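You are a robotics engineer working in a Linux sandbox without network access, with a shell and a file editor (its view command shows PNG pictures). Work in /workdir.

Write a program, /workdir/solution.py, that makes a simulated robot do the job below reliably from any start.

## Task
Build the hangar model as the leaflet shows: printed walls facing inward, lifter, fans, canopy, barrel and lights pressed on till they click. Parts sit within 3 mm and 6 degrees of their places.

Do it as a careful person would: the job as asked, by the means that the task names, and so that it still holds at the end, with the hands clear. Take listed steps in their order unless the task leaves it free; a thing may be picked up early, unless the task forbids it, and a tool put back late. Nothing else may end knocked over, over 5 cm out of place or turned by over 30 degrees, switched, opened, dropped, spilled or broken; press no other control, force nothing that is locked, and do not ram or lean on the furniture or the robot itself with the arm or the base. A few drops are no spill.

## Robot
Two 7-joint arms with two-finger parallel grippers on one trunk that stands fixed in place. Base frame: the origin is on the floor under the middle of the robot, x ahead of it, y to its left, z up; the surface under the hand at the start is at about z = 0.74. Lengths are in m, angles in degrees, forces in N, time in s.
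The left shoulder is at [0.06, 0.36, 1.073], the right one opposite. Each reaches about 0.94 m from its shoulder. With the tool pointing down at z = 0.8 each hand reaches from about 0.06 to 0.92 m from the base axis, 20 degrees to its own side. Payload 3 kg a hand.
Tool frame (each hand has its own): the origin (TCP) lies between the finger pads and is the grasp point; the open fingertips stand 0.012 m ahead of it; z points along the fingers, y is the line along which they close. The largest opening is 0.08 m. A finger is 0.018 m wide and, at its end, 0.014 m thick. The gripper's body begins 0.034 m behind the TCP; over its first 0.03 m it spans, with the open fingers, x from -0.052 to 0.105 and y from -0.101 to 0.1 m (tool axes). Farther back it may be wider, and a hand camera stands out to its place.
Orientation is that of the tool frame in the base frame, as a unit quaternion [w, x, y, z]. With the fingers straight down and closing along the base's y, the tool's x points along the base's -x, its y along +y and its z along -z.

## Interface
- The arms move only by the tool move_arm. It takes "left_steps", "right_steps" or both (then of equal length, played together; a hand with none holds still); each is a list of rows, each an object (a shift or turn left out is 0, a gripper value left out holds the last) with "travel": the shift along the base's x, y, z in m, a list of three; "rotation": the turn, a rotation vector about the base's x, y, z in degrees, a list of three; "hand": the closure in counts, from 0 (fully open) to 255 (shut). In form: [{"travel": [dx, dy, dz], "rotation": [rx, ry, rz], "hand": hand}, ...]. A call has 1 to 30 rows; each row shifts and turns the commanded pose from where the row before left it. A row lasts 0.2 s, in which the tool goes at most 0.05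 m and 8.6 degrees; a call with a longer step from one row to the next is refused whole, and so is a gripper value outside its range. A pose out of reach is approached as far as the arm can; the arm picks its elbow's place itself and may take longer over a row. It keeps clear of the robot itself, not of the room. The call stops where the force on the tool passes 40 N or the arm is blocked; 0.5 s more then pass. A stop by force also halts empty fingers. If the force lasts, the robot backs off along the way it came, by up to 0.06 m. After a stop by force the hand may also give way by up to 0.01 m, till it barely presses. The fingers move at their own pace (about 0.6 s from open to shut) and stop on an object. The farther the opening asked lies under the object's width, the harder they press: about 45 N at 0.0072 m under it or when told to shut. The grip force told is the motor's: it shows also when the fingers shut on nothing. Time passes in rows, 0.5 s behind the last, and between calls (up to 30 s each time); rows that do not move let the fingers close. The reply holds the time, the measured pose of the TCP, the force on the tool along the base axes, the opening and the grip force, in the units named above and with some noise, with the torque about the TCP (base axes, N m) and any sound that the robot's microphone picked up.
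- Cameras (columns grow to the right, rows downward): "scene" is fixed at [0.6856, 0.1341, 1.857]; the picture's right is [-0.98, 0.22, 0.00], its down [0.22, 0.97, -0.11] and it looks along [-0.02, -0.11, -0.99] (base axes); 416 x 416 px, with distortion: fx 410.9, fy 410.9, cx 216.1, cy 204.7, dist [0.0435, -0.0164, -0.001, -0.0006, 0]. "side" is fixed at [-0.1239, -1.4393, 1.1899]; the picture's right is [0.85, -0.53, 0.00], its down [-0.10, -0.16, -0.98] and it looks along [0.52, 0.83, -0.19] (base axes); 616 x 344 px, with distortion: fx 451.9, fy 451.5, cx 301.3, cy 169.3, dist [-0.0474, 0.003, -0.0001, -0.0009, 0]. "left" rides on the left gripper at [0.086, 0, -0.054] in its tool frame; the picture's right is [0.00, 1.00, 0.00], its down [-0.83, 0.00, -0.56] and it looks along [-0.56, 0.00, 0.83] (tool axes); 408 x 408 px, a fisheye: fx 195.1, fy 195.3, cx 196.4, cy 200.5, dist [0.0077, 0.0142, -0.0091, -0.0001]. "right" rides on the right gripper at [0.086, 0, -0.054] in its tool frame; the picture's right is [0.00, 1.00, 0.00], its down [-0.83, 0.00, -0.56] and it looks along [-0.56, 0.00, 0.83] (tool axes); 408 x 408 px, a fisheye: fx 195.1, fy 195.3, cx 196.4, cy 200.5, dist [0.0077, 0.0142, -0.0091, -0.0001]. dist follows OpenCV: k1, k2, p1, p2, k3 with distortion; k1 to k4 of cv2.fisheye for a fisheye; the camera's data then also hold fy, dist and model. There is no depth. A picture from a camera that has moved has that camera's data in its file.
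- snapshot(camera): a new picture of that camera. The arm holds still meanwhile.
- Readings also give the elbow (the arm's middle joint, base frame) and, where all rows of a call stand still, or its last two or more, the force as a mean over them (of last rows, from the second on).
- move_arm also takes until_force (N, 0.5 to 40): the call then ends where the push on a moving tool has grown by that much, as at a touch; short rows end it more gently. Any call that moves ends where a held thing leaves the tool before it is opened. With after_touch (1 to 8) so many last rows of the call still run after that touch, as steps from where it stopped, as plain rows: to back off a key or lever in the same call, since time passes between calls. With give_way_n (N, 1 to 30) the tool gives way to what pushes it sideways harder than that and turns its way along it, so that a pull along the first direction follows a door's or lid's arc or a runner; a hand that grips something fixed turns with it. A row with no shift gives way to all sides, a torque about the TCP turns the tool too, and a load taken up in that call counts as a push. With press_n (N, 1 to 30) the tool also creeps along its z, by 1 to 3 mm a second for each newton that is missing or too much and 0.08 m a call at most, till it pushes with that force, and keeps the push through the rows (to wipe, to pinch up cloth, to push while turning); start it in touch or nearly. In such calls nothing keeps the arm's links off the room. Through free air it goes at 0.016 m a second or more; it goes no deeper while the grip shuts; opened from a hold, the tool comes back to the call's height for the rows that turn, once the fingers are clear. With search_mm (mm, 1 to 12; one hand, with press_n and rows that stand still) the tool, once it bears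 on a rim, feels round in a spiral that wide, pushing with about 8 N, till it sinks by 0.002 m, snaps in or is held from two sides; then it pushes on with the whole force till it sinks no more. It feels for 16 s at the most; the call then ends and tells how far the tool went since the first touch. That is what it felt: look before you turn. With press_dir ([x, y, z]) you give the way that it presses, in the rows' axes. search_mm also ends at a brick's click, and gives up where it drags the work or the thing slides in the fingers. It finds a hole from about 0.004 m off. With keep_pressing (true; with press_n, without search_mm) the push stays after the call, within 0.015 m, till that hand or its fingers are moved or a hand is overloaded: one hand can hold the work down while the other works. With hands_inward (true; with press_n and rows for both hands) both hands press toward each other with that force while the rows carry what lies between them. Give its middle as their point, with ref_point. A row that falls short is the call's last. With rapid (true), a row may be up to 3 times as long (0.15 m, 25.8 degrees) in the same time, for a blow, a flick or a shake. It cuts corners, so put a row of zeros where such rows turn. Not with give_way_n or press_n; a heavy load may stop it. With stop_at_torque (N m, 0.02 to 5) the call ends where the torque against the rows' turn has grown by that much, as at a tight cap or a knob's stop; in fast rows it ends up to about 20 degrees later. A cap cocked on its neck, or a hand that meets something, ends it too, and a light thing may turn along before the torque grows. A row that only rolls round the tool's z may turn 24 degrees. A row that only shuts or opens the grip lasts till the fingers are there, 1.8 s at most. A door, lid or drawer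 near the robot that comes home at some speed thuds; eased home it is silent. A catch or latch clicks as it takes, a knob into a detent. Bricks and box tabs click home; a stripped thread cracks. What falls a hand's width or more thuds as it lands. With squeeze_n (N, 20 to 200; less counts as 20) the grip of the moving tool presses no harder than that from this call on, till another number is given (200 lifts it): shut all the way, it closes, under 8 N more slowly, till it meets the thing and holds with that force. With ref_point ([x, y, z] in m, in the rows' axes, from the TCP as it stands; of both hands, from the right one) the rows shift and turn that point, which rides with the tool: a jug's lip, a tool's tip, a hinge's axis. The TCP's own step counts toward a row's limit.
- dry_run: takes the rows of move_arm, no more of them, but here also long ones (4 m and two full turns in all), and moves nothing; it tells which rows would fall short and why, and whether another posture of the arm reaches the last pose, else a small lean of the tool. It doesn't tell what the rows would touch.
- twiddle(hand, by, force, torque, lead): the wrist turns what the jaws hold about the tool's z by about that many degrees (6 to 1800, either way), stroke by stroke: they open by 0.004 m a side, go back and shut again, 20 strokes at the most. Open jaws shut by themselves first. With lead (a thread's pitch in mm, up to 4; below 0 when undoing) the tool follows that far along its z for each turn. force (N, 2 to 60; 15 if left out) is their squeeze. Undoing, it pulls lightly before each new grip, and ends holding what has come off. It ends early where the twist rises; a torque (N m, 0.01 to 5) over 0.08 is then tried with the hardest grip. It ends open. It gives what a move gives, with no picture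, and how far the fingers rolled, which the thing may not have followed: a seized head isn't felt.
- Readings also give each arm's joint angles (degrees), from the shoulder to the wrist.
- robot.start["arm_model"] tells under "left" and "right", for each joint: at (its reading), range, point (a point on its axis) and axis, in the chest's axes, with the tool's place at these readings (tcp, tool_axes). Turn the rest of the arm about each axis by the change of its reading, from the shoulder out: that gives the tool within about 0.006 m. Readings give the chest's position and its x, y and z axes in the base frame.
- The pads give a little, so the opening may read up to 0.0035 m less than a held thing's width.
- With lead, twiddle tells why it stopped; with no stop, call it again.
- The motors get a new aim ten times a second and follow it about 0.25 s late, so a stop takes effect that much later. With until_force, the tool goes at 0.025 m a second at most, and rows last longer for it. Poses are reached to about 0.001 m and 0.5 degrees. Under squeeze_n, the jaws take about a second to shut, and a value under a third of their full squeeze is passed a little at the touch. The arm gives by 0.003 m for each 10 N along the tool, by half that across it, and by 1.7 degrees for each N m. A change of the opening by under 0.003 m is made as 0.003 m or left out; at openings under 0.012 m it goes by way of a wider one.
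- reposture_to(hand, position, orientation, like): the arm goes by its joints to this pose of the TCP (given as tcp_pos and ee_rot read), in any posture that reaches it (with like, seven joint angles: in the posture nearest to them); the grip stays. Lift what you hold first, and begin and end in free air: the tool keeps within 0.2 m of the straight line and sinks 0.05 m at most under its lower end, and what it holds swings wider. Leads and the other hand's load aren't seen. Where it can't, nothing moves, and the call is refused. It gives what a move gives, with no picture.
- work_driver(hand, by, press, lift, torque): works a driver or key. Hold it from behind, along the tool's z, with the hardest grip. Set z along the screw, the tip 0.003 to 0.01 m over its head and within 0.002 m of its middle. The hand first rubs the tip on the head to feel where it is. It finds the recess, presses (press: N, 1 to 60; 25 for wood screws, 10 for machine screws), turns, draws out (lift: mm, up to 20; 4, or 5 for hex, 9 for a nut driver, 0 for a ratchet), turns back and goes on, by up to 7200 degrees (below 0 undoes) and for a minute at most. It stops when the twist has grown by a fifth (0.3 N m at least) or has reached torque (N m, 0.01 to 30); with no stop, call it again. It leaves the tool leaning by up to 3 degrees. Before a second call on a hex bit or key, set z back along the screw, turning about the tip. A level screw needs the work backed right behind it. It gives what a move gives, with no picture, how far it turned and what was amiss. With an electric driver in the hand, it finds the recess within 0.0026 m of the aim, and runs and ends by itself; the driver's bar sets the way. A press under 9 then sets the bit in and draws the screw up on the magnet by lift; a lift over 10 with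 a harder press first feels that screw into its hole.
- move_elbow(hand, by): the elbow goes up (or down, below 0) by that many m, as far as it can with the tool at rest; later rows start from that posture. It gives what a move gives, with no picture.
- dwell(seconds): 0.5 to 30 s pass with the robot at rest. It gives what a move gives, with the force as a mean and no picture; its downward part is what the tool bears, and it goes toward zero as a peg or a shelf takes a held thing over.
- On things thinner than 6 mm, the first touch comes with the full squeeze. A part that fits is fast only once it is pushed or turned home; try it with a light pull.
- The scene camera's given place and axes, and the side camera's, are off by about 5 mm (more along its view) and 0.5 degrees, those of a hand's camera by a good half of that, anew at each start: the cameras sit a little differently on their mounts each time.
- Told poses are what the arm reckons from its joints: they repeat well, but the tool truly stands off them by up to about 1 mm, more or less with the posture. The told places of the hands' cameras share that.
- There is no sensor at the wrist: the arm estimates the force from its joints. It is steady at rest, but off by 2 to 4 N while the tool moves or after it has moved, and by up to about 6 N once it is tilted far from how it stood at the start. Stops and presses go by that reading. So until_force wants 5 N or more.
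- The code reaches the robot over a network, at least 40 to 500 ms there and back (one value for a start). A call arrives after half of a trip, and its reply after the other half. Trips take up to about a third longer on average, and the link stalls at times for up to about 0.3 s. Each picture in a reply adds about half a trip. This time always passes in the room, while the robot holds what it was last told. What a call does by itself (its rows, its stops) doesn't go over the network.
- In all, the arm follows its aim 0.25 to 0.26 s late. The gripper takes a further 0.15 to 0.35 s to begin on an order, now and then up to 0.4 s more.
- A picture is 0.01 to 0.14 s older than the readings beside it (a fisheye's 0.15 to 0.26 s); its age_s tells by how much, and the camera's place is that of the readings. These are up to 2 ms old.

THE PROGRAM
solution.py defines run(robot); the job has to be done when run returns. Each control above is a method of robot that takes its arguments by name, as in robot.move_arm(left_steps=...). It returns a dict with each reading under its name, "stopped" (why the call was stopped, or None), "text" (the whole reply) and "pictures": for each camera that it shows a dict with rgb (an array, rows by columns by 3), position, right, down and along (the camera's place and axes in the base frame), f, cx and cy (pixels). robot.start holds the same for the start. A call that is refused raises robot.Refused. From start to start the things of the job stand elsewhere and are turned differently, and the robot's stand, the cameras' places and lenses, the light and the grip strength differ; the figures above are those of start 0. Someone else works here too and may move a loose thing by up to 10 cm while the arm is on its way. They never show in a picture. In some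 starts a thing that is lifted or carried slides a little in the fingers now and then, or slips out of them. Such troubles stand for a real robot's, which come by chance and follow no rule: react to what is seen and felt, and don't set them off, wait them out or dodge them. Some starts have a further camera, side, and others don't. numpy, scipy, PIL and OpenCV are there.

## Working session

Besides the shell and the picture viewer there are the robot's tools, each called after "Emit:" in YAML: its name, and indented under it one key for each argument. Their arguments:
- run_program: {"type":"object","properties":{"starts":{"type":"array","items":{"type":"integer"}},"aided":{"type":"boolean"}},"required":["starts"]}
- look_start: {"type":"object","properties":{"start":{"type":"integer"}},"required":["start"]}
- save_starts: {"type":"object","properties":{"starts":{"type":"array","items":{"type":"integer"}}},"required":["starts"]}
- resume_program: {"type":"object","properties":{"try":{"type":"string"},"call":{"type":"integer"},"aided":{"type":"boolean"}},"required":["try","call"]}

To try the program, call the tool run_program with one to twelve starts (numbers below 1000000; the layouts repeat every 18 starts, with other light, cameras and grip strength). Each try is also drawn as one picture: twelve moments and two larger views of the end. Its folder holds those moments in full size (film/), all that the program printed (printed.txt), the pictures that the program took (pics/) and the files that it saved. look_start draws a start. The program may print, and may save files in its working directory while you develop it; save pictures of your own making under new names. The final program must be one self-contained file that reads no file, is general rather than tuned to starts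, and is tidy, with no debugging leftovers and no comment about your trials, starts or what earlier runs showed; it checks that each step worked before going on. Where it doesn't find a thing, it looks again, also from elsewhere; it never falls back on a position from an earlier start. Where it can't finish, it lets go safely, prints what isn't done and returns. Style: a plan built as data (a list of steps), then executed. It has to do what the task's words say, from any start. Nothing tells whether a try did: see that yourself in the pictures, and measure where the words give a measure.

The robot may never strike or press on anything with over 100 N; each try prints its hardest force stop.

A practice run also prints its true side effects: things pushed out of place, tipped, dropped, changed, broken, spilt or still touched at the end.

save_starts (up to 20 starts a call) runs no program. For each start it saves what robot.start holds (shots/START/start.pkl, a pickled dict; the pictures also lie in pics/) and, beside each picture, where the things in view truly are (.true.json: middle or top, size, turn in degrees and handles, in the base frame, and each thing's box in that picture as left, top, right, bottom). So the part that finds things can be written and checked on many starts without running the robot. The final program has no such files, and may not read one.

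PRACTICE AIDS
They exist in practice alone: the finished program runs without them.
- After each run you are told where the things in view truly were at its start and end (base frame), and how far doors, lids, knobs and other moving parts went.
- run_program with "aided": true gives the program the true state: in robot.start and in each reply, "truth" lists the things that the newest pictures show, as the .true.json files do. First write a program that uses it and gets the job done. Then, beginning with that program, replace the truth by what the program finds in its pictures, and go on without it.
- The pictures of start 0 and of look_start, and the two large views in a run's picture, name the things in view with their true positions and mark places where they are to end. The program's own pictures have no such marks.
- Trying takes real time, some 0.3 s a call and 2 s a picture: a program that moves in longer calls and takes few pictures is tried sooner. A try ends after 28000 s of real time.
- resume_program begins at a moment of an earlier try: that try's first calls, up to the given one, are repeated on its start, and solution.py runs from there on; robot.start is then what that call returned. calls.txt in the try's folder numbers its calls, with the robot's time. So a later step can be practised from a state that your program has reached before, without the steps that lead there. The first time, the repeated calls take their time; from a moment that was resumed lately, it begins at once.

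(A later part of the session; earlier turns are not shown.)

```bash
cd /workdir && ls && wc -l src/*
```

```text
cam.py
d13.sh
data.py
dev.py
ed.py
mont.py
pfit.py
pics
rect.py
runs
shots
solution.py
src
start0
t1.py
t10.py
t11.py
t12.py
t13.py
t14.py
t15.py
t16.py
t17.py
t18.py
t2.py
t3.py
t4.py
t5.py
t6.py
t7.py
t8.py
t9.py
tt.py
v
xlib.py
  233 src/p1_geom.py
  180 src/p2_models.py
  201 src/p3_vision.py
  259 src/p4_find.py
  135 src/p5_arm.py
  234 src/p6_plan.py
  113 src/p7_bench.py
  260 src/p8_build.py
 1615 total
```

```bash
cd /workdir && cat src/p1*.py src/p2*.py
```

```text
"""Builds the hangar model of the leaflet with two arms and their hand cameras."""
import copy
import itertools
from collections import Counter
from dataclasses import dataclass, field
from functools import cache, cached_property

import cv2
import numpy as np
from scipy.optimize import least_squares
from scipy.spatial.transform import Rotation

MM = 0.001
X, Y, Z = np.eye(3)
HANDS = ("left", "right")
SIDE = {"left": 1, "right": -1}


# ---------------------------------------------------------------- poses (4 x 4)

def pose(position=(0, 0, 0), axes=np.eye(3)):
    T = np.eye(4)
    T[:3, :3], T[:3, 3] = axes, position
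    return T


def turn(axis, degrees):
    return pose(axes=cv2.Rodrigues(np.radians(degrees) * np.asarray(axis, float))[0])


def inverse(T):
    return pose(-T[:3, :3].T @ T[:3, 3], T[:3, :3].T)


def apply(T, points):
    """Points moved by a pose, or by each of a stack of poses."""
    return np.asarray(points) @ T[..., :3, :3].swapaxes(-1, -2) + (T[:3, 3] if T.ndim == 2 else T[:, None, :3, 3])


def shifted(T, by):
    return pose(T[:3, 3] + by, T[:3, :3])


def swung(T, vector, point):
    """T turned about a point by a rotation vector (radians, base axes)."""
    return pose(point, cv2.Rodrigues(np.asarray(vector, float))[0]) @ shifted(T, -point)


def swing_onto(a, b):
    """The rotation vector of the shortest turn that takes direction a to direction b."""
    axis = np.cross(a, b)
    return unit(axis if axis.any() else X) * np.arctan2(np.linalg.norm(axis), a @ b)


def nudged(T, twist):
    """T moved by a small shift and turn in its own axes."""
    return T @ pose(twist[:3], cv2.Rodrigues(np.asarray(twist[3:], float))[0])


def rotation_vector(axes):
    return Rotation.from_matrix(axes).as_rotvec()


def twist_between(A, B):
    D = inverse(A) @ B
    return np.r_[D[:3, 3], rotation_vector(D[:3, :3])]


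def gap(A, B):
    """Distance (m) and angle (degrees) between two poses."""
    twist = twist_between(A, B)
    return np.linalg.norm(twist[:3]), np.degrees(np.linalg.norm(twist[3:]))


def unit(v):
    return v / (np.linalg.norm(v, axis=-1, keepdims=True) + 1e-12)


def heading(v):
    return np.degrees(np.arctan2(v[1], v[0]))


def wrapped(degrees):
    return (degrees + 180) % 360 - 180


# ---------------------------------------------------------------- shapes

class Solid:
    """A convex body between two matching loops of corners, given in mm."""

    def __init__(self, lower, upper, paint=None, top_paint=None):
        n = len(lower)
        self.corners = np.vstack([lower, upper]) * MM
        self.faces = [list(range(n)), list(range(n, 2 * n))]
        self.faces += [[i, (i + 1) % n, (i + 1) % n + n, i + n] for i in range(n)]
        self.paints = [paint, top_paint or paint] + [paint] * n
        self.centre = self.corners.mean(0)
        self.radius = np.linalg.norm(self.corners - self.centre, axis=1).max()
        normals = []
        for face in self.faces:
            loop = self.corners[face]
            normal = unit(np.cross(loop - loop[0], np.roll(loop, -1, 0) - loop[0]).sum(0) / MM ** 2)
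            normals.append(normal * np.sign(normal @ (loop.mean(0) - self.centre)))
        self.normals = np.array(normals)
        self.offsets = (self.corners @ self.normals.T).max(0)
        self.edges = [edge for i in range(n) for edge in (
            (i, (i + 1) % n, 0, i + 2), (i + n, (i + 1) % n + n, 1, i + 2), (i, i + n, i + 2, (i - 1) % n + 2))]
        self.outlines = [np.vstack([np.linspace(a, b, 1 + int(np.linalg.norm(b - a) / 0.02), endpoint=False)
                                    for a, b in zip(self.corners[face], self.corners[np.roll(face, -1)])])
                         for face in self.faces]

    def distance(self, points):
        """How far the points lie outside (below 0: inside); a little short near the edges."""
        return (points @ self.normals.T - self.offsets).max(-1)

    def hides(self, eye, points, grown=0.0):
        """Which of the points the body covers, seen from the eye."""
        height = self.normals @ eye - self.offsets - grown
        rate = (points - eye) @ self.normals.T
        rate[np.abs(rate) < 1e-12] = 1e-12
        cut = -height / rate
        return np.where(rate < 0, cut, 0).max(1) < np.where(rate > 0, cut, 1).min(1)


def prism(outline, low, high, *paints):
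    return Solid([(x, y, low) for x, y in outline], [(x, y, high) for x, y in outline], *paints)


def slab(profile, half_width, *paints):
    return Solid([(x, -half_width, z) for x, z in profile], [(x, half_width, z) for x, z in profile], *paints)


def rectangle(xs, ys):
    return [(xs[0], ys[0]), (xs[1], ys[0]), (xs[1], ys[1]), (xs[0], ys[1])]


def box(xs, ys, zs, *paints):
    return prism(rectangle(xs, ys), *zs, *paints)


def circle(radius, z, at=(0, 0), n=24):
    a = (np.arange(n) + 0.5) * 2 * np.pi / n
    radius *= np.pi / n / np.sin(np.pi / n)
    return np.c_[at[0] + radius * np.cos(a), at[1] + radius * np.sin(a), np.full(n, z)]


def cylinder(radius, zs, *paints, at=(0, 0), top_radius=None, n=24):
    return Solid(circle(radius, zs[0], at, n), circle(top_radius or radius, zs[1], at, n), *paints)


def along(a, b, spacing):
    n = max(1, round(np.linalg.norm(b - a) / spacing))
    return a + np.outer((np.arange(n) + 0.5) / n, b - a)


@dataclass
class Mark:
    """A line on a face (mm): a thin stroke, or the border of a patch that lies to the line's left."""
    path: object
    tint: tuple
    normal: tuple = (0, 0, 1)
    paint: str = None
    stroke: bool = False
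    closed: bool = True

    def encloses(self, points, normals):
        path = np.array(self.path, float)
        u = unit(path[1] - path[0])
        axes = np.array([u, np.cross(self.normal, u), self.normal])
        outline = np.float32((path - path[0]) @ axes[:2].T)
        return np.array([abs(z) < 0.1 and n @ self.normal > 0 and cv2.pointPolygonTest(outline, (x, y), False) > 0
                         for (x, y, z), n in zip((points / MM - path[0]) @ axes.T, normals)])


class Shape:
    """Convex solids with marks, sampled along their edges and over their skin."""

    def __init__(self, solids, marks=(), spacing=1.0, grain=2.5):
        self.solids = solids
        self.corners = np.vstack([solid.corners for solid in solids])
        self.centre = (self.corners.min(0) + self.corners.max(0)) / 2
        self.radius = np.linalg.norm(self.corners - self.centre, axis=1).max()
        self.sample_edges(marks, spacing * MM)
        self.sample_skin(grain * MM)
        for mark in marks:
            if mark.paint:
                self.paint[mark.encloses(self.skin, self.patch)] = mark.paint

    def distance(self, points, but=None):
        return np.min([s.distance(points) for s in self.solids if s is not but] + [np.ones(points.shape[:-1])], 0)

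    def hides(self, eye, points, grown=0.0):
        return np.any([solid.hides(eye, points, grown) for solid in self.solids], 0)

    def sample_edges(self, marks, spacing):
        rows = []
        for solid in self.solids:
            for i, j, f, g in solid.edges:
                a, b, n, m = solid.corners[i], solid.corners[j], solid.normals[f], solid.normals[g]
                points = along(a, b, spacing)
                step = (b - a) / len(points)
                for own, other in ((n, m), (m, n)):
                    beyond = points + 0.2 * MM * unit(other - own * (own @ other)) - 0.05 * MM * own
                    points = points[self.distance(beyond, solid) > 0]
                rows += [np.r_[p, step, n, m, 0, 0, 0, n @ m < 0.6, 0] for p in points]
        for mark in (mark for mark in marks if mark.tint):
            path = np.array(mark.path, float) * MM
            for a, b in list(zip(path, np.roll(path, -1, 0)))[:None if mark.closed else -1]:
                points = along(a, b, spacing)
                rows += [np.r_[p, (b - a) / len(points), mark.normal, mark.normal, unit(np.array(mark.tint)),
                               1, mark.stroke] for p in points]
        rows = np.array(rows)
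        self.edge, self.step, self.face_a, self.face_b, self.tint = (rows[:, k:k + 3] for k in range(0, 15, 3))
        self.sharp, self.stroke = rows[:, 15] > 0, rows[:, 16] > 0

    def sample_skin(self, grain):
        rows, paints = [], []
        for solid in self.solids:
            for face, normal, paint in zip(solid.faces, solid.normals, solid.paints):
                loop = solid.corners[face]
                u = unit(loop[1] - loop[0])
                axes = np.array([u, np.cross(normal, u)])
                flat = (loop - loop[0]) @ axes.T
                lines = [along(flat[:, [k]].min(0), flat[:, [k]].max(0), grain)[:, 0] for k in (0, 1)]
                points = loop[0] + np.array(list(itertools.product(*lines))) @ axes
                points = points[solid.distance(points) < 1e-6]
                area = cv2.contourArea(np.float32(flat / MM)) * MM ** 2 / max(1, len(points))
                points = points[self.distance(points + 0.1 * MM * normal, solid) > 0]
                rows += [np.r_[p, normal * area] for p in points]
                paints += [paint] * len(points)
        self.skin, self.patch = np.array(rows)[:, :3], np.array(rows)[:, 3:]
        self.paint = np.array(paints, object)


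# ---------------------------------------------------------------- the kit (mm; a part's origin is under its middle)

DARKER, LIGHTER, YELLOWER, GREYER = (-1, -1, -1), (1, 1, 1), (1, 0.6, -1), (-0.5, 0.3, 1)
POSTS = [(-95, 60), (0, 60), (95, 60), (-95, -35)]
SLOTS = (-52, 0, 52)
RING_CENTRE, RING_RADIUS = (20, -24), 53.8


def on_top(xs, ys, z, tint, paint):
    return Mark([(x, y, z) for x, y in rectangle(xs, ys)], tint, paint=paint)


def on_front(outline, tint, paint):
    return Mark([(x, -1.5, z) for x, z in outline], tint, (0, -1, 0), paint)


def socket(radius, at=(0, 0)):
    return Mark(circle(radius, 0, at, 12)[::-1], DARKER, (0, 0, -1), "dark")


POST_SHAPE = Shape([solid for x, y in POSTS for solid in (
    box((x - 3.25, x + 3.25), (y - 3.25, y + 3.25), (0, 69)), cylinder(2.25, (69, 89), at=(x, y), n=12))], (), 9, 9)


def base_shape():
    solids = [box((-120, 120), (-85, 85), (-16, 0), "dark", "grey")] + POST_SHAPE.solids
    marks = [Mark(circle(RING_RADIUS, 0, RING_CENTRE, 96), YELLOWER, stroke=True),
             Mark([(82.6, -38, 0), (105.8, -24, 0), (82.6, -10, 0)], LIGHTER, paint="white")]
    marks += [Mark([(x, -83, 0), (x, 83, 0)], DARKER, stroke=True, closed=False) for x in range(-100, 101, 20)]
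    marks += [Mark([(-118, y, 0), (118, y, 0)], DARKER, stroke=True, closed=False) for y in 21.25 * np.arange(-3, 4)]
    return Shape(solids, marks, spacing=2.5, grain=8)


def hull_shape():
    solids = [box((-35.5, 20.5), (-15.9, 15.9), (0, 19.7), "white"),
              slab([(20.5, 0.5), (35.5, 4.2), (35.5, 8.4), (20.5, 19.4)], 14.5, "orange")]
    solids += [prism([(-31.5, 15.9 * s), (4.9, 15.9 * s), (-6.2, 52 * s), (-28.4, 52 * s)], 0.5, 4.5, "white")
               for s in (1, -1)]
    solids += [cylinder(1.9, (z, z + 6), "white", at=(x, y), n=8)
               for x, y, z in ((-17.5, 40.3, 4.5), (-17.5, -40.3, 4.5), (-2.4, 0, 19.7), (9.6, 0, 19.7))]
    marks = [on_top((x, x + 3), (-11.1, 11.1), 19.7, (0, -0.6, -1), "orange") for x in (-33.5, -27.5, -21.5)]
    return Shape(solids, marks, grain=3)


def pillar_shape():
    solids = [box(sorted((2 * sx, 10.9 * sx)), sorted((2 * sy, 10.9 * sy)), (0, 70), "slate")
              for sx in (1, -1) for sy in (1, -1)] + [box((-6.6, 6.6), (-6.6, 6.6), (0, 70), "slate")]
    bore = rectangle((-3.65, 3.65), (-3.65, 3.65))
    return Shape(solids, [Mark([(x, y, 70) for x, y in bore], DARKER),
                          Mark([(x, y, 0) for x, y in bore[::-1]], DARKER, (0, 0, -1))], grain=3)


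def rail_shape():
    solids = [box((-106, 106), (36.5, 58.5), (0, 10), "yellow"), box((-106, -84), (-58.5, 36.5), (0, 10), "yellow")]
    return Shape(solids, [Mark(circle(3, 10, (x, y - 12.5), 12), DARKER) for x, y in POSTS], spacing=2, grain=5)


def wall_shape(ground, prints):
    marks = [on_front(rectangle((-40.4, 40.4), (0.1, 61)), None, ground),
             on_front(rectangle((-40.4, 40.4), (61, 67.9)), None, "dark"),
             Mark([(-40, -1.5, 61), (40, -1.5, 61)], DARKER, (0, -1, 0), closed=False)]
    return Shape([box((-40.5, 40.5), (-1.5, 1.5), (0, 68), "pale")], marks + prints, spacing=1.5, grain=3)


def pipe(x, z, tint, paint):
    return on_front([(x, z), (33, z), (33, z + 4), (x + 4, z + 4), (x + 4, 60), (x, 60)], tint, paint)


def holder_shape(filled):
    ridges = [box((-40, 40), sorted((y + 2 * s, y + 9 * s)), (6, 20), "wood") for y in SLOTS for s in (1, -1)]
    walls = [box((-40.5, 40.5), (y - 1.5, y + 1.5), (6, 74)) for y in filled]
    return Shape([box((-40, 40), (-70, 70), (0, 6), "wood")] + ridges + walls, spacing=2, grain=6)


def leaflet_shape():
    profile = [(0, 0), (193, 0), (193, 265), (158, 265), (0, 8)]
    return Shape([Solid(*([(x, y, z) for y, z in profile] for x in (-212, 212)), "white")], spacing=8, grain=20)


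def fan_shape():
    marks = [Mark(circle(8.1, 12.4), GREYER, paint="pale"), socket(2.5)]
    return Shape([cylinder(10.5, (0, 12.4), "orange")], marks, grain=2)


def canopy_shape():
    body = slab([(-12.8, 0), (12.8, 0), (12.8, 8), (3.3, 13.5), (-12.8, 13.5)], 10, "blue")
    hollow = Mark([(x, y, 0) for x, y in rectangle((-13, 13), (10, -10))], None, (0, 0, -1), "dark")
    return Shape([body], [hollow], grain=2)


def light_shape():
    return Shape([cylinder(8.1, (0, 13), "iron"), cylinder(7.2, (13, 17.3), "amber"),
                  cylinder(7.2, (17.3, 20), "amber", top_radius=4.1)], grain=2)


@dataclass
class Grip:
    """Where the pads may take a part (mm), along which of its axes they close, and how wide it is there."""
    point: tuple
    width: float
    axis: np.ndarray = field(default_factory=Y.copy)
    cost: float = 0.0


@dataclass(eq=False)
class Kind:
    """A sort of thing. Ups are its axes that can point up at rest; it looks the same fold times round its z."""
    name: str
    shape: Shape
    grips: tuple = ()
    ups: tuple = (Z,)
    fold: int = 1
    reversible: bool = False

    @cached_property
    def symmetries(self):
        turns = [turn(Z, 360 * k / self.fold) for k in range(self.fold)]
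        return np.array(turns + [swung(T, np.pi * X, self.shape.centre) for T in turns if self.reversible])


ROUND = 24
WALL_GRIPS = [Grip((0, 0, 56), 3)]
BASE = Kind("base", base_shape())
MAT = Kind("mat", Shape([box((-400, 400), (-150, 150), (-10, 0), "dark", "green")], spacing=8, grain=20))
LEAFLET = Kind("leaflet", leaflet_shape())
HOLDER = Kind("holder", holder_shape(()), fold=2)
FULL_HOLDER = Kind("holder", holder_shape(SLOTS), fold=2)
BARREL = Kind("barrel", Shape([cylinder(10.9, (0, 30), "red")], [socket(2.5)], grain=2),
              [Grip((0, 0, 18), 21.5)], (Z, X, -Z), ROUND)
HULL = Kind("lifter", hull_shape(), [Grip((-9, 0, 12), 32), Grip((9, 0, 12), 32, cost=0.3)])
FAN = Kind("fan", fan_shape(), [Grip((0, 0, 7), 21)], (Z, X, -Z), ROUND)
CANOPY = Kind("canopy", canopy_shape(), [Grip((0, 0, 7), 20), Grip((0, 0, 6), 26, X, 0.6)], (Z, X, Y, -X, -Y, -Z))
PILLAR = Kind("pillar", pillar_shape(), [Grip((0, 0, 57), 22)], (Z, X), 4, reversible=True)
RAIL = Kind("rail", rail_shape(), [Grip((-35, 47.5, 5), 22), Grip((-65, 47.5, 5), 22, cost=0.5),
                                   Grip((30, 47.5, 5), 22, cost=1), Grip((-95, 0, 5), 22, X, 1.5)])
LIGHT = Kind("light", light_shape(), [Grip((0, 0, 8), 16.2)], (Z, X), ROUND)
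WINDOW_WALL = Kind("window wall", wall_shape("pale", [
    on_front(rectangle((x - 8.5, x + 8.5), (32, 52)), DARKER, "slate") for x in (-20, 0, 20)]), WALL_GRIPS)
PIPE_WALL = Kind("pipe wall", wall_shape("leaf", [
    pipe(-24, 17, LIGHTER, "pale"), pipe(-14, 28, (1, 0, 0), "wood"), pipe(-4, 39, LIGHTER, "pale")]), WALL_GRIPS)
DOOR_WALL = Kind("door wall", wall_shape("orange", [
    on_front(rectangle((-24, 24), (0.2, 50)), GREYER, "pale")]), WALL_GRIPS)
WALLS = (WINDOW_WALL, PIPE_WALL, DOOR_WALL)


# ---------------------------------------------------------------- the gripper (mm, tool axes)

def tapered(*ends):
    """A body between two rectangles, each given as its xs, ys and z."""
    return Solid(*([(x, y, z) for x, y in rectangle(xs, ys)] for xs, ys, z in ends))


def finger_shape(side):
    def section(inner, outer, half_width, z):
        return (-half_width, half_width), (inner * side, outer * side), z
    return Shape([tapered(section(0, 14, 9, 12), section(0, 16, 9.5, -6)),
                  tapered(section(5, 16, 9.5, -6), section(12, 27, 10.5, -24)),
                  tapered(section(4, 27, 10.5, -24), section(4, 27, 10.5, -36))], spacing=4, grain=6)


PAD_CENTRE = 3.5 * MM
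FINGERS = {side: finger_shape(side) for side in (1, -1)}
PALM = Shape([box((-20, 20), (-101, 101), (-108, -34))], spacing=20, grain=20)
HAND = Shape([tapered(((-19, 19), (-101, 101), -34), ((-32, 32), (-101, 101), -108)),
              box((-52, -22), (-16, 16), (-81, -44)),
              slab([(76, -60), (94, -48), (112, -69), (92, -84)], 14),
              slab([(28, -88), (80, -64), (92, -84), (30, -104)], 10)], spacing=6, grain=8)
WRIST = Shape([box((-60, 60), (-90, 90), (-170, -112)), box((-60, 60), (-60, 60), (-290, -170))], spacing=15, grain=25)
BODY_POINTS = np.float32(np.vstack([HAND.corners, HAND.edge, HAND.skin, WRIST.edge, WRIST.skin]))


def finger_points(*openings):
    return np.vstack([points + Y * side * opening / 2 for side, shape in FINGERS.items()
                      for points in (shape.corners, shape.edge, shape.skin) for opening in openings])


def gripper_covers(tool, opening):
    return [(PALM, tool)] + [(shape, tool @ pose(Y * side * opening / 2)) for side, shape in FINGERS.items()]
```

```bash
cd /workdir && cat src/p3*.py src/p4*.py
```

```text
# ---------------------------------------------------------------- pictures

# Mean and spread of log red/green, log blue/green and log brightness, with the plate's grey as the unit.
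PAINTS = {
    "green": ((-0.40, -0.17, -0.30), (0.06, 0.04, 0.45)),
    "wood": ((0.22, -0.33, 0.10), (0.045, 0.06, 0.40)),
    "grey": ((0.00, 0.01, 0.05), (0.035, 0.04, 0.25)),
    "pale": ((0.05, -0.06, 0.10), (0.07, 0.08, 0.40)),
    "white": ((0.03, -0.04, 0.58), (0.06, 0.06, 0.25)),
    "dark": ((-0.02, -0.10, -0.90), (0.11, 0.09, 0.35)),
    "iron": ((0.00, -0.11, -0.65), (0.09, 0.08, 0.35)),
    "slate": ((-0.15, 0.09, -0.75), (0.08, 0.08, 0.40)),
    "blue": ((-0.45, 0.40, -0.30), (0.15, 0.11, 0.40)),
    "red": ((0.75, -0.16, -0.30), (0.20, 0.08, 0.45)),
    "orange": ((0.48, -0.60, -0.30), (0.10, 0.18, 0.40)),
    "amber": ((0.36, -0.90, 0.10), (0.08, 0.27, 0.30)),
    "yellow": ((0.20, -1.10, 0.10), (0.06, 0.20, 0.40)),
    "leaf": ((-0.35, -0.37, -0.70), (0.15, 0.07, 0.35)),
}
GROUNDS = ("green", "wood", "grey")


def told_camera_pose(picture):
    u, _, v = np.linalg.svd(np.array([picture["right"], picture["down"], picture["along"]], float).T)
    return pose(picture["position"], u @ v)


class View:
    """A picture with its camera. Covers are (shape, pose) of what may stand in front of things."""

    def __init__(self, picture, tool, mount, opening=0.08, grey=100.0):
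        self.tool, self.pose, self.grey = tool, tool @ mount, grey
        self.likenesses = {}
        self.focal = np.array([picture["f"], picture.get("fy", picture["f"])], float)
        self.middle = np.array([picture["cx"], picture["cy"]], float)
        self.lens = np.r_[np.asarray(picture.get("dist", []), float), np.zeros(5)]
        self.fisheye = picture.get("model") == "fisheye"
        self.rgb = cv2.GaussianBlur(np.asarray(picture["rgb"], np.float32), (0, 0), 0.7)
        self.covers = gripper_covers(tool, opening)

    def pixels(self, points):
        """Pixels of points given in the camera's axes."""
        x, y, z = np.moveaxis(points, -1, 0)
        k = self.lens
        if self.fisheye:
            r = np.hypot(x, y) + 1e-12
            angle = np.minimum(np.arctan2(r, z), 1.5)
            a = angle ** 2
            scale = angle * (1 + a * (k[0] + a * (k[1] + a * (k[2] + a * k[3])))) / r
            u, v = x * scale, y * scale
        else:
            x, y = np.clip(x / np.maximum(z, 1e-6), -1.2, 1.2), np.clip(y / np.maximum(z, 1e-6), -1.2, 1.2)
            a = x * x + y * y
            scale = 1 + a * (k[0] + a * (k[1] + a * k[4]))
            u = x * scale + 2 * k[2] * x * y + k[3] * (a + 2 * x * x)
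            v = y * scale + 2 * k[3] * x * y + k[2] * (a + 2 * y * y)
        return np.stack([u, v], -1) * self.focal + self.middle

    def project(self, points):
        return self.pixels(apply(inverse(self.pose), points))

    def framed(self, pixels, border=4):
        size = np.array(self.rgb.shape[1::-1])
        inside = ((pixels > border) & (pixels < size - 1 - border)).all(-1)
        if self.fisheye:
            inside &= np.linalg.norm((pixels - self.middle) / self.focal, axis=-1) < FISHEYE_RIM
        return inside

    def uncovered(self, points):
        free = np.ones(len(points), bool)
        for shape, T in self.covers:
            eye, local = apply(inverse(T), self.pose[:3, 3]), apply(inverse(T), points)
            near = np.linalg.norm(np.cross(unit(local - eye), shape.centre - eye), axis=1) < shape.radius + COVER_MARGIN
            if near.any():
                free[near] &= ~shape.hides(eye, local[near], COVER_MARGIN)
        return free

    def behind(self, covers):
        view = copy.copy(self)
        view.covers = self.covers + covers
        return view

    def colours(self, points):
        pixels = self.project(points)
        return sample(self.rgb, pixels[None])[0][self.framed(pixels) & self.uncovered(points)]

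    def mask(self, covers):
        """1 where neither the view's own covers nor these are in the picture."""
        mask = np.uint8(self.framed(np.indices(self.rgb.shape[1::-1]).T)).copy()
        for shape, T in self.covers + covers:
            to_camera = inverse(self.pose) @ T
            for outline in (apply(to_camera, outline) for solid in shape.solids for outline in solid.outlines):
                if outline[:, 2].max() > 0:
                    cv2.fillPoly(mask, [np.int32(np.round(self.pixels(outline)))], 0)
        return np.float32(cv2.erode(mask, np.ones((5, 5))))

    def likeness(self, paint):
        if paint not in self.likenesses:
            mean, spread = np.float32(PAINTS[paint])
            tone = cv2.transform(np.log(self.rgb / np.float32(self.grey) + 0.1),
                                 np.float32([[1, -1, 0], [0, -1, 1], [1 / 3] * 3]))
            self.likenesses[paint] = (1 + (((tone - mean) / spread) ** 2).sum(-1) / 5) ** -4
        return self.likenesses[paint]

    def evidence(self, paint):
        """A picture of how much each pixel speaks for (1) or against (-1) the paint."""
        own, ground = self.likeness(paint), sum(self.likeness(p) for p in GROUNDS if p != paint)
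        return np.minimum((own - ground) / (own + ground + 0.03), 0.3 if paint == "dark" else 1)


FISHEYE_RIM = 1.08
COVER_MARGIN = 1.0 * MM


def sample(image, pixels, how=cv2.INTER_LINEAR):
    pixels = np.float32(pixels)
    return cv2.remap(image, pixels[..., 0], pixels[..., 1], how, borderMode=cv2.BORDER_REPLICATE)


@dataclass
class Matches:
    """Edge points of a shape, each with the edge found for it in a picture."""
    pixels: np.ndarray
    normals: np.ndarray
    slopes: np.ndarray
    offsets: np.ndarray
    weights: np.ndarray
    lengths: np.ndarray
    index: np.ndarray


def match_edges(view, shape, T, reach):
    """Searches across each visible edge of the shape, up to reach pixels to both sides."""
    to_camera = inverse(view.pose) @ T
    eye = inverse(to_camera)[:3, 3]
    sight = unit(eye - shape.edge)
    a, b = (sight * shape.face_a).sum(1), (sight * shape.face_b).sum(1)
    index = np.flatnonzero((a * b < 0) | (shape.sharp & (np.minimum(a, b) > 0.15)))
    index = index[view.framed(view.pixels(apply(to_camera, shape.edge[index])))]
    index = index[~shape.hides(eye, shape.edge[index], -0.05 * MM)]
    index = index[view.uncovered(apply(T, shape.edge[index]))]
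    if len(index) < 4:
        return None
    points = shape.edge[index]
    pixels = view.pixels(apply(to_camera, points))
    rates = (view.pixels(apply(to_camera, points[:, None] + 1e-5 * np.eye(3))) - pixels[:, None]) / 1e-5
    run = np.einsum("nk,nkj->nj", shape.step[index], rates)
    tangents = unit(run)
    normals = np.c_[tangents[:, 1], -tangents[:, 0]]
    slope = np.einsum("nkj,nj->nk", rates, normals)

    count = int(np.ceil(2 * reach)) + 1
    steps = np.arange(-count - 4, count + 5) / 2
    line = pixels[:, None] + steps[:, None] * normals[:, None]
    colours = sum(sample(view.rgb, line + k * tangents[:, None], cv2.INTER_CUBIC) for k in (-1, 0, 1)) / 3
    rise = colours[:, 6:-2] - colours[:, 2:-6]
    ridge = 2 * colours[:, 4:-4] - colours[:, 8:] - colours[:, :-8]
    tint = shape.tint[index]
    strength = np.einsum("nsc,nc->ns", np.where(shape.stroke[index, None, None], ridge, rise), tint)
    hue = rise - unit(colours[:, 4:-4]) * (rise * unit(colours[:, 4:-4])).sum(2, keepdims=True)
    plain = np.sqrt((rise ** 2).sum(2) + HUE_WEIGHT * (hue ** 2).sum(2))
    strength = np.where(tint.any(1)[:, None], strength, plain)

    before, here, after = strength[:, :-2], strength[:, 1:-1], strength[:, 2:]
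    places = steps[5:-5] + 0.25 * (after - before) / np.maximum(2 * here - before - after, 1e-6)
    merit = np.where((here >= before) & (here > after) & (here > 3), here ** 2 / (here ** 2 + 12 ** 2), 0)
    best = (merit * np.exp(-0.5 * (steps[5:-5] / reach) ** 2)).argmax(1)
    rows = np.arange(len(index))
    found = merit[rows, best]
    return Matches(pixels, normals, np.c_[slope, np.cross(points, slope)], np.where(found > 0, places[rows, best], 0),
                   found, np.minimum(np.linalg.norm(run, axis=1), 4.0), index)


HUE_WEIGHT = 4.0


def fit_edges(views, shape, T, prior=None, reaches=(4, 3, 2, 1.5, 1.5)):
    """Refines a pose on the edges in the views. Gives it with the share of the edges that agree.

    A prior maps a pose to residuals, in standard deviations."""
    share = 0.0
    for reach in reaches:
        found = [m for m in (match_edges(view, shape, T, reach) for view in views) if m]
        if not found:
            return T, 0.0
        slopes, offsets, weights, lengths = (np.concatenate([getattr(m, name) for m in found])
                                             for name in ("slopes", "offsets", "weights", "lengths"))
        stiffness, pull = np.diag([1 / 0.01 ** 2] * 3 + [1 / 0.2 ** 2] * 3), np.zeros(6)
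        if prior:
            now = prior(T)
            rates = np.array([prior(nudged(T, 1e-5 * e)) - now for e in np.eye(6)]).T / 1e-5
            stiffness, pull = stiffness + rates.T @ rates, -rates.T @ now
        twist = np.zeros(6)
        for width in (reach, reach / 2, reach / 3, reach / 3):
            w = weights * lengths / (1 + ((offsets - slopes @ twist) / width) ** 2) ** 2
            twist = np.linalg.solve(stiffness + slopes.T @ (slopes * w[:, None]), pull + slopes.T @ (w * offsets))
        T = nudged(T, twist)
        share = (lengths * weights * np.exp(-0.5 * ((offsets - slopes @ twist) / 0.7) ** 2)).sum() / lengths.sum()
    return T, share


# ---------------------------------------------------------------- finding the base

TABLE_Z = 0.74
PLATE_Z = TABLE_Z + 0.026


def ground_grid(xs, ys, z, cell):
    x, y = np.meshgrid(np.arange(*xs, cell), np.arange(*ys, cell), indexing="ij")
    return np.stack([x, y, np.full(x.shape, z)], -1)


def level_at(z, slack=1 * MM, lean=0.003):
    return lambda T: np.r_[(T[2, 3] - z) / slack, T[2, :2] / lean]


def peaks(image, spacing, count):
    """Flat indices of the highest local maxima above zero."""
    tops = np.flatnonzero((image >= cv2.dilate(image, np.ones((2 * spacing + 1,) * 2))) & (image > 0))
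    return tops[np.argsort(-image.ravel()[tops])[:count]]


def find_base(view):
    """Finds the plate by its yellow ring and white arrow. Gives its pose, or None."""
    cell, eye = 1.5 * MM, view.pose[:3, 3]
    grid = ground_grid(eye[0] + np.array([-0.4, 0.4]), eye[1] + np.array([-0.4, 0.4]), PLATE_Z, cell)
    pixels = view.project(grid)
    yellow = np.log(sample(view.rgb, pixels) + 30) @ np.float32([0.5, 0.5, -1])
    lines = np.clip(cv2.GaussianBlur(yellow, (0, 0), 1) - cv2.GaussianBlur(yellow, (0, 0), 5), -0.05, 0.05)
    ring = cv2.circle(np.zeros((81, 81), np.float32), (40, 40), round(RING_RADIUS * MM / cell), 1, 1)
    arrow = np.array([(88, -29, 0), (88, -19, 0), (92, -24, 0), (97, -24, 0), (92, -41, 0), (92, -7, 0)]) * MM
    for centre in grid.reshape(-1, 3)[peaks(cv2.filter2D(lines * view.framed(pixels), -1, ring), 10, 3)]:
        guesses = [pose(centre) @ turn(Z, yaw) @ pose(-np.r_[RING_CENTRE, 0] * MM) for yaw in range(360)]
        white = np.log(sample(view.rgb, view.project(np.array([apply(T, arrow) for T in guesses]))).min(-1) + 30)
        T, _ = fit_edges([view], BASE.shape, guesses[(white @ [1, 1, 1, 1, -2, -2]).argmax()],
                         level_at(PLATE_Z, 1 * MM, 0.001), (6, 4, 3))
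        T, share = fit_edges([view], BASE.shape, T)
        if share > BASE_SHARE:
            return T
    return None


BASE_SHARE = 0.36


def calibrate(views, base):
    """The camera's true place on its mount, from views of the plate. Gives it with the plate's pose."""
    fits = [fit_edges([view], BASE.shape, base, reaches=(8, 6, 4, 3, 2, 1.5, 1.5)) for view in views]
    seen = [(view.pose, inverse(view.pose) @ T) for view, (T, share) in zip(views, fits) if share > BASE_SHARE]
    if len(seen) < 4:
        return None

    def residuals(x):
        correction, T = nudged(np.eye(4), x[:6]), nudged(base, x[6:])
        misses = [twist_between(T, told @ correction @ plate) / np.repeat([0.4 * MM, 0.002], 3) for told, plate in seen]
        return np.concatenate(misses + [x[:6] / np.repeat([4 * MM, 0.008], 3), level_at(PLATE_Z)(T)])

    best = least_squares(residuals, np.zeros(12), x_scale=MM, loss="soft_l1", f_scale=2)
    return (nudged(np.eye(4), best.x[:6]), nudged(base, best.x[6:])) if np.abs(best.fun).mean() < 2 else None


# ---------------------------------------------------------------- finding the parts

@dataclass(eq=False)
class Thing:
    kind: Kind
    pose: np.ndarray
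    built: bool = False

    @property
    def centre(self):
        return apply(self.pose, self.kind.shape.centre)

    @property
    def cover(self):
        return self.kind.shape, self.pose

    def overlaps(self, other):
        return other.kind.shape.distance(apply(inverse(other.pose) @ self.pose, self.kind.shape.skin)).min() < -3 * MM


class Floor:
    """The table with the level slabs that lie on it."""

    def __init__(self, slabs):
        self.slabs = [(inverse(slab.pose), slab.kind.shape.solids[0].corners.max(0), slab.pose[2, 3]) for slab in slabs]

    def height(self, points):
        z = np.full(points.shape[:-1], TABLE_Z)
        for back, half, top in self.slabs:
            local = np.abs(apply(back, points))
            z[(local[..., 0] < half[0]) & (local[..., 1] < half[1])] = top
        return z

    def lowered(self, points, poses):
        """The poses raised or lowered till the points just touch."""
        placed, poses = apply(poses, points), poses.copy()
        poses[..., 2, 3] += (self.height(placed) - placed[..., 2]).max(-1)
        return poses

    def settled(self, shape, T):
        """How the thing comes to rest from this pose: it leans where it lies across a step."""
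        if np.ptp(self.height(apply(T, shape.edge))) == 0:
            return self.lowered(shape.edge, T)
        middle = np.average(shape.skin, 0, np.linalg.norm(shape.patch, axis=1))
        ways = [np.zeros(3)] + [turn(Z, a)[:3, 0] for a in range(0, 360, 30)]
        for step in [3 * MM] * 6 + [1 * MM] * 4:
            poses = np.array([swung(T, way * step / shape.radius, apply(T, middle)) for way in ways])
            poses = self.lowered(shape.edge, poses)
            T = poses[apply(poses, [middle])[:, 0, 2].argmin()]
        return T


def resting(shape, T, slack=0.7 * MM):
    """A prior that keeps the height and, unless the thing leans, its tilt."""
    up, height = T[2, :3], apply(T, shape.centre)[2]
    play = 1 if np.abs(up).max() > 0.9999 else 8
    return lambda S: np.r_[apply(S, shape.centre)[2] - height, (S[:2, :3] @ up) * shape.radius * 4 / play] / slack


class Witness:
    """A view's evidence for the paints of a shape, with what is known to be something else left out."""

    def __init__(self, view, covers, spot=None):
        eye = view.pose[:3, 3]
        before = [(shape, T) for shape, T in covers if spot is None or (T[:3, 3] - spot)[:2] @ (eye - spot)[:2] > 0]
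        self.view, self.covers, self.mask, self.layers = view.behind(covers), covers, view.mask(before), {}
        self.weight = 0.6 * self.mask + 0.4 * view.mask([])

    def says(self, paint, pixels):
        if paint not in self.layers:
            self.layers[paint] = cv2.merge([self.view.evidence(paint) * self.mask, self.weight])
        return sample(self.layers[paint], pixels)


def ground_evidence(witnesses, paint, grid):
    total = 0
    for witness in witnesses:
        nearness = np.linalg.norm(grid - witness.view.pose[:3, 3], axis=-1, keepdims=True) ** -3
        total = total + nearness * witness.says(paint, witness.view.project(grid))
    return np.float32(total[..., 0] / (total[..., 1] + 1))


def paint_score(witnesses, shape, poses, count=None):
    """For each pose: the evidence summed over the shape's pixels, and the number of these pixels."""
    chosen = np.random.default_rng(0).permutation(len(shape.skin))[:count]
    total = np.zeros((len(poses), 2))
    for paint in set(shape.paint[chosen]) - {None}:
        index = chosen[shape.paint[chosen] == paint]
        for witness in witnesses:
            to_camera = np.float32(inverse(witness.view.pose) @ poses)
            points = apply(to_camera, np.float32(shape.skin[index]))
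            facing = -(np.float32(shape.patch[index]) @ to_camera[:, :3, :3].swapaxes(1, 2) * points).sum(-1)
            area = np.maximum(facing, 0) * (points ** 2).sum(-1) ** -1.5 * witness.view.focal.prod()
            total += (witness.says(paint, witness.view.pixels(points)) * area[..., None]).sum(1)
    return total.T * len(shape.skin) / len(chosen)


def spun(poses, angles, pivots, places):
    """Poses turned about upright lines through the pivots, which then go to the places."""
    moves = np.tile(np.eye(4), (len(angles), 1, 1))
    moves[:, :3, :3] = Rotation.from_rotvec(np.outer(angles, Z)).as_matrix()
    moves[:, :2, 3] = (places - (moves[:, :3, :3] @ pivots[..., None])[..., 0])[:, :2]
    return moves @ poses


def differs(kind, A, B):
    shape, angle = kind.shape, gap(A, B)[1]
    if A[:3, 2] @ B[:3, 2] > 0.9:
        angle = abs(wrapped(angle * kind.fold)) / kind.fold
    return angle > 35 or np.linalg.norm(apply(A, shape.centre) - apply(B, shape.centre)) > 0.015


def distinct(kind, poses, scores, count):
    kept = []
    for k in np.argsort(-scores)[:400]:
        if scores[k] > 0 and len(kept) < count and all(differs(kind, poses[k], T) for T in kept):
            kept.append(poses[k])
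    return kept


def guesses(kind, up, witnesses, floor, grid, count, rng):
    """Poses with this axis up that fit the paints, drawn at random from where the paints show and then improved."""
    shape = kind.shape
    rest = swung(np.eye(4), swing_onto(up, Z), shape.centre)
    rest[2, 3] -= apply(rest, shape.corners)[:, 2].min()
    skin, facing = apply(rest, shape.skin), np.where(np.isin(shape.paint, ("dark", None)), -1, unit(shape.patch) @ up)
    upward = facing > facing.max() - 0.5
    middle = apply(rest, shape.centre) * (1, 1, 0)
    foot = apply(inverse(rest), [middle] if shape.radius < 0.05 else apply(rest, shape.corners) * (1, 1, 0))
    drawn = []
    for paint in sorted(set(shape.paint[upward])):
        points = skin[upward & (shape.paint == paint)]
        cells = np.dstack([grid[..., :2], floor.height(grid) + 0.9 * points[:, 2].mean()])
        shown = np.maximum(ground_evidence(witnesses, paint, cells) + 0.3, 0) ** 2
        odds = np.float64(shown / (cv2.GaussianBlur(shown, (0, 0), 5) + 0.05)).ravel() + 1e-9
        places = rng.choice(cells.reshape(-1, 3), count * int(100 + 5 * shape.radius / MM), p=odds / odds.sum())
        drawn.append(spun(rest, rng.uniform(0, 2 * np.pi, len(places)), rng.choice(points, len(places)), places))
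    poses = floor.lowered(foot, np.concatenate(drawn))
    score, area = paint_score(witnesses, shape, poses, 80)
    poses = np.array(distinct(kind, poses, score + 0.5 * area, count))
    for step in (6, 6, 4, 3, 2, 1.2, 0.8) * (len(poses) > 0):
        tries = np.repeat(poses, 24, 0)
        noise = rng.normal(0, step * MM, (len(tries), 3)) * (np.arange(len(tries)) % 24 > 0)[:, None]
        pivots = apply(tries, [shape.centre])[:, 0]
        tries = floor.lowered(foot, spun(tries, 2 * noise[:, 2] / shape.radius, pivots, pivots + noise))
        scores = paint_score(witnesses, shape, tries, 200)[0].reshape(-1, 24)
        poses = tries[24 * np.arange(len(poses)) + scores.argmax(1)]
    return list(poses)


@dataclass
class Sighting:
    pose: np.ndarray
    paint: float
    edges: float
    merit: float

    @property
    def quality(self):
        return self.paint + 2 * self.edges


def sightings(kind, witnesses, floor, grid, count=1):
    """Up to count things of the kind on the grid. Each is a list of readings of its pose, the likeliest first."""
    shape, rng, found = kind.shape, np.random.default_rng(1), []
    poses = np.array([T for up in kind.ups for T in guesses(kind, up, witnesses, floor, grid, 6 + 4 * count, rng)])
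    if not len(poses):
        return []
    score, area = paint_score(witnesses, shape, poses)
    centres, left = apply(poses, [shape.centre])[:, 0], score > 0
    for other, T in witnesses[0].covers:
        left &= other.distance(apply(inverse(T) @ poses, shape.skin[::8])).min(1) > -3 * MM
    while left.any() and len(found) < count + 2:
        best = np.where(left, score / (area + 50), 0).argmax()
        rivals = left & (np.linalg.norm((centres - centres[best])[:, :2], axis=1) < max(0.02, 0.7 * shape.radius))
        left &= ~rivals
        sizes = [paint_score([witness], shape, poses[[best]], 200)[1, 0] for witness in witnesses]
        near = [witnesses[k] for k in np.argsort(sizes)[::-1][:3]]
        kept = distinct(kind, poses, np.where(rivals, score - 0.5 * score[rivals].max(), 0), 12)
        found.append(judged(kind, near, [floor.settled(shape, T) for T in kept]))
    return sorted(found, key=lambda readings: -readings[0].quality)[:count]


def judged(kind, witnesses, poses):
    """Fits each pose to the edges and sorts the results by how well they explain the pictures."""
    shape, views = kind.shape, [witness.view for witness in witnesses]
    if kind is PILLAR:
        poses = [T @ turn(Z, a) for T in poses for a in (range(0, 90, 15) if T[2, 2] > 0.9 else [0])]
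    fits = [fit_edges(views, shape, T, resting(shape, T), (4, 3, 2, 1.5)) for T in poses]
    if kind.fold == ROUND:
        T = max(fits, key=lambda fit: fit[1])[0]
        T = swung(T, np.pi * T[:3, 0], apply(T, shape.centre))
        fits.append(fit_edges(views, shape, T, resting(shape, T), (2, 1.5)))
    score, area = paint_score(witnesses, shape, np.array([T for T, _ in fits]))
    readings = [Sighting(T, s / (a + 1), share, 0.5 * s / (area.max() + 1) + share)
                for (T, share), s, a in zip(fits, score, area)]
    return sorted(readings, key=lambda reading: -reading.merit)
```

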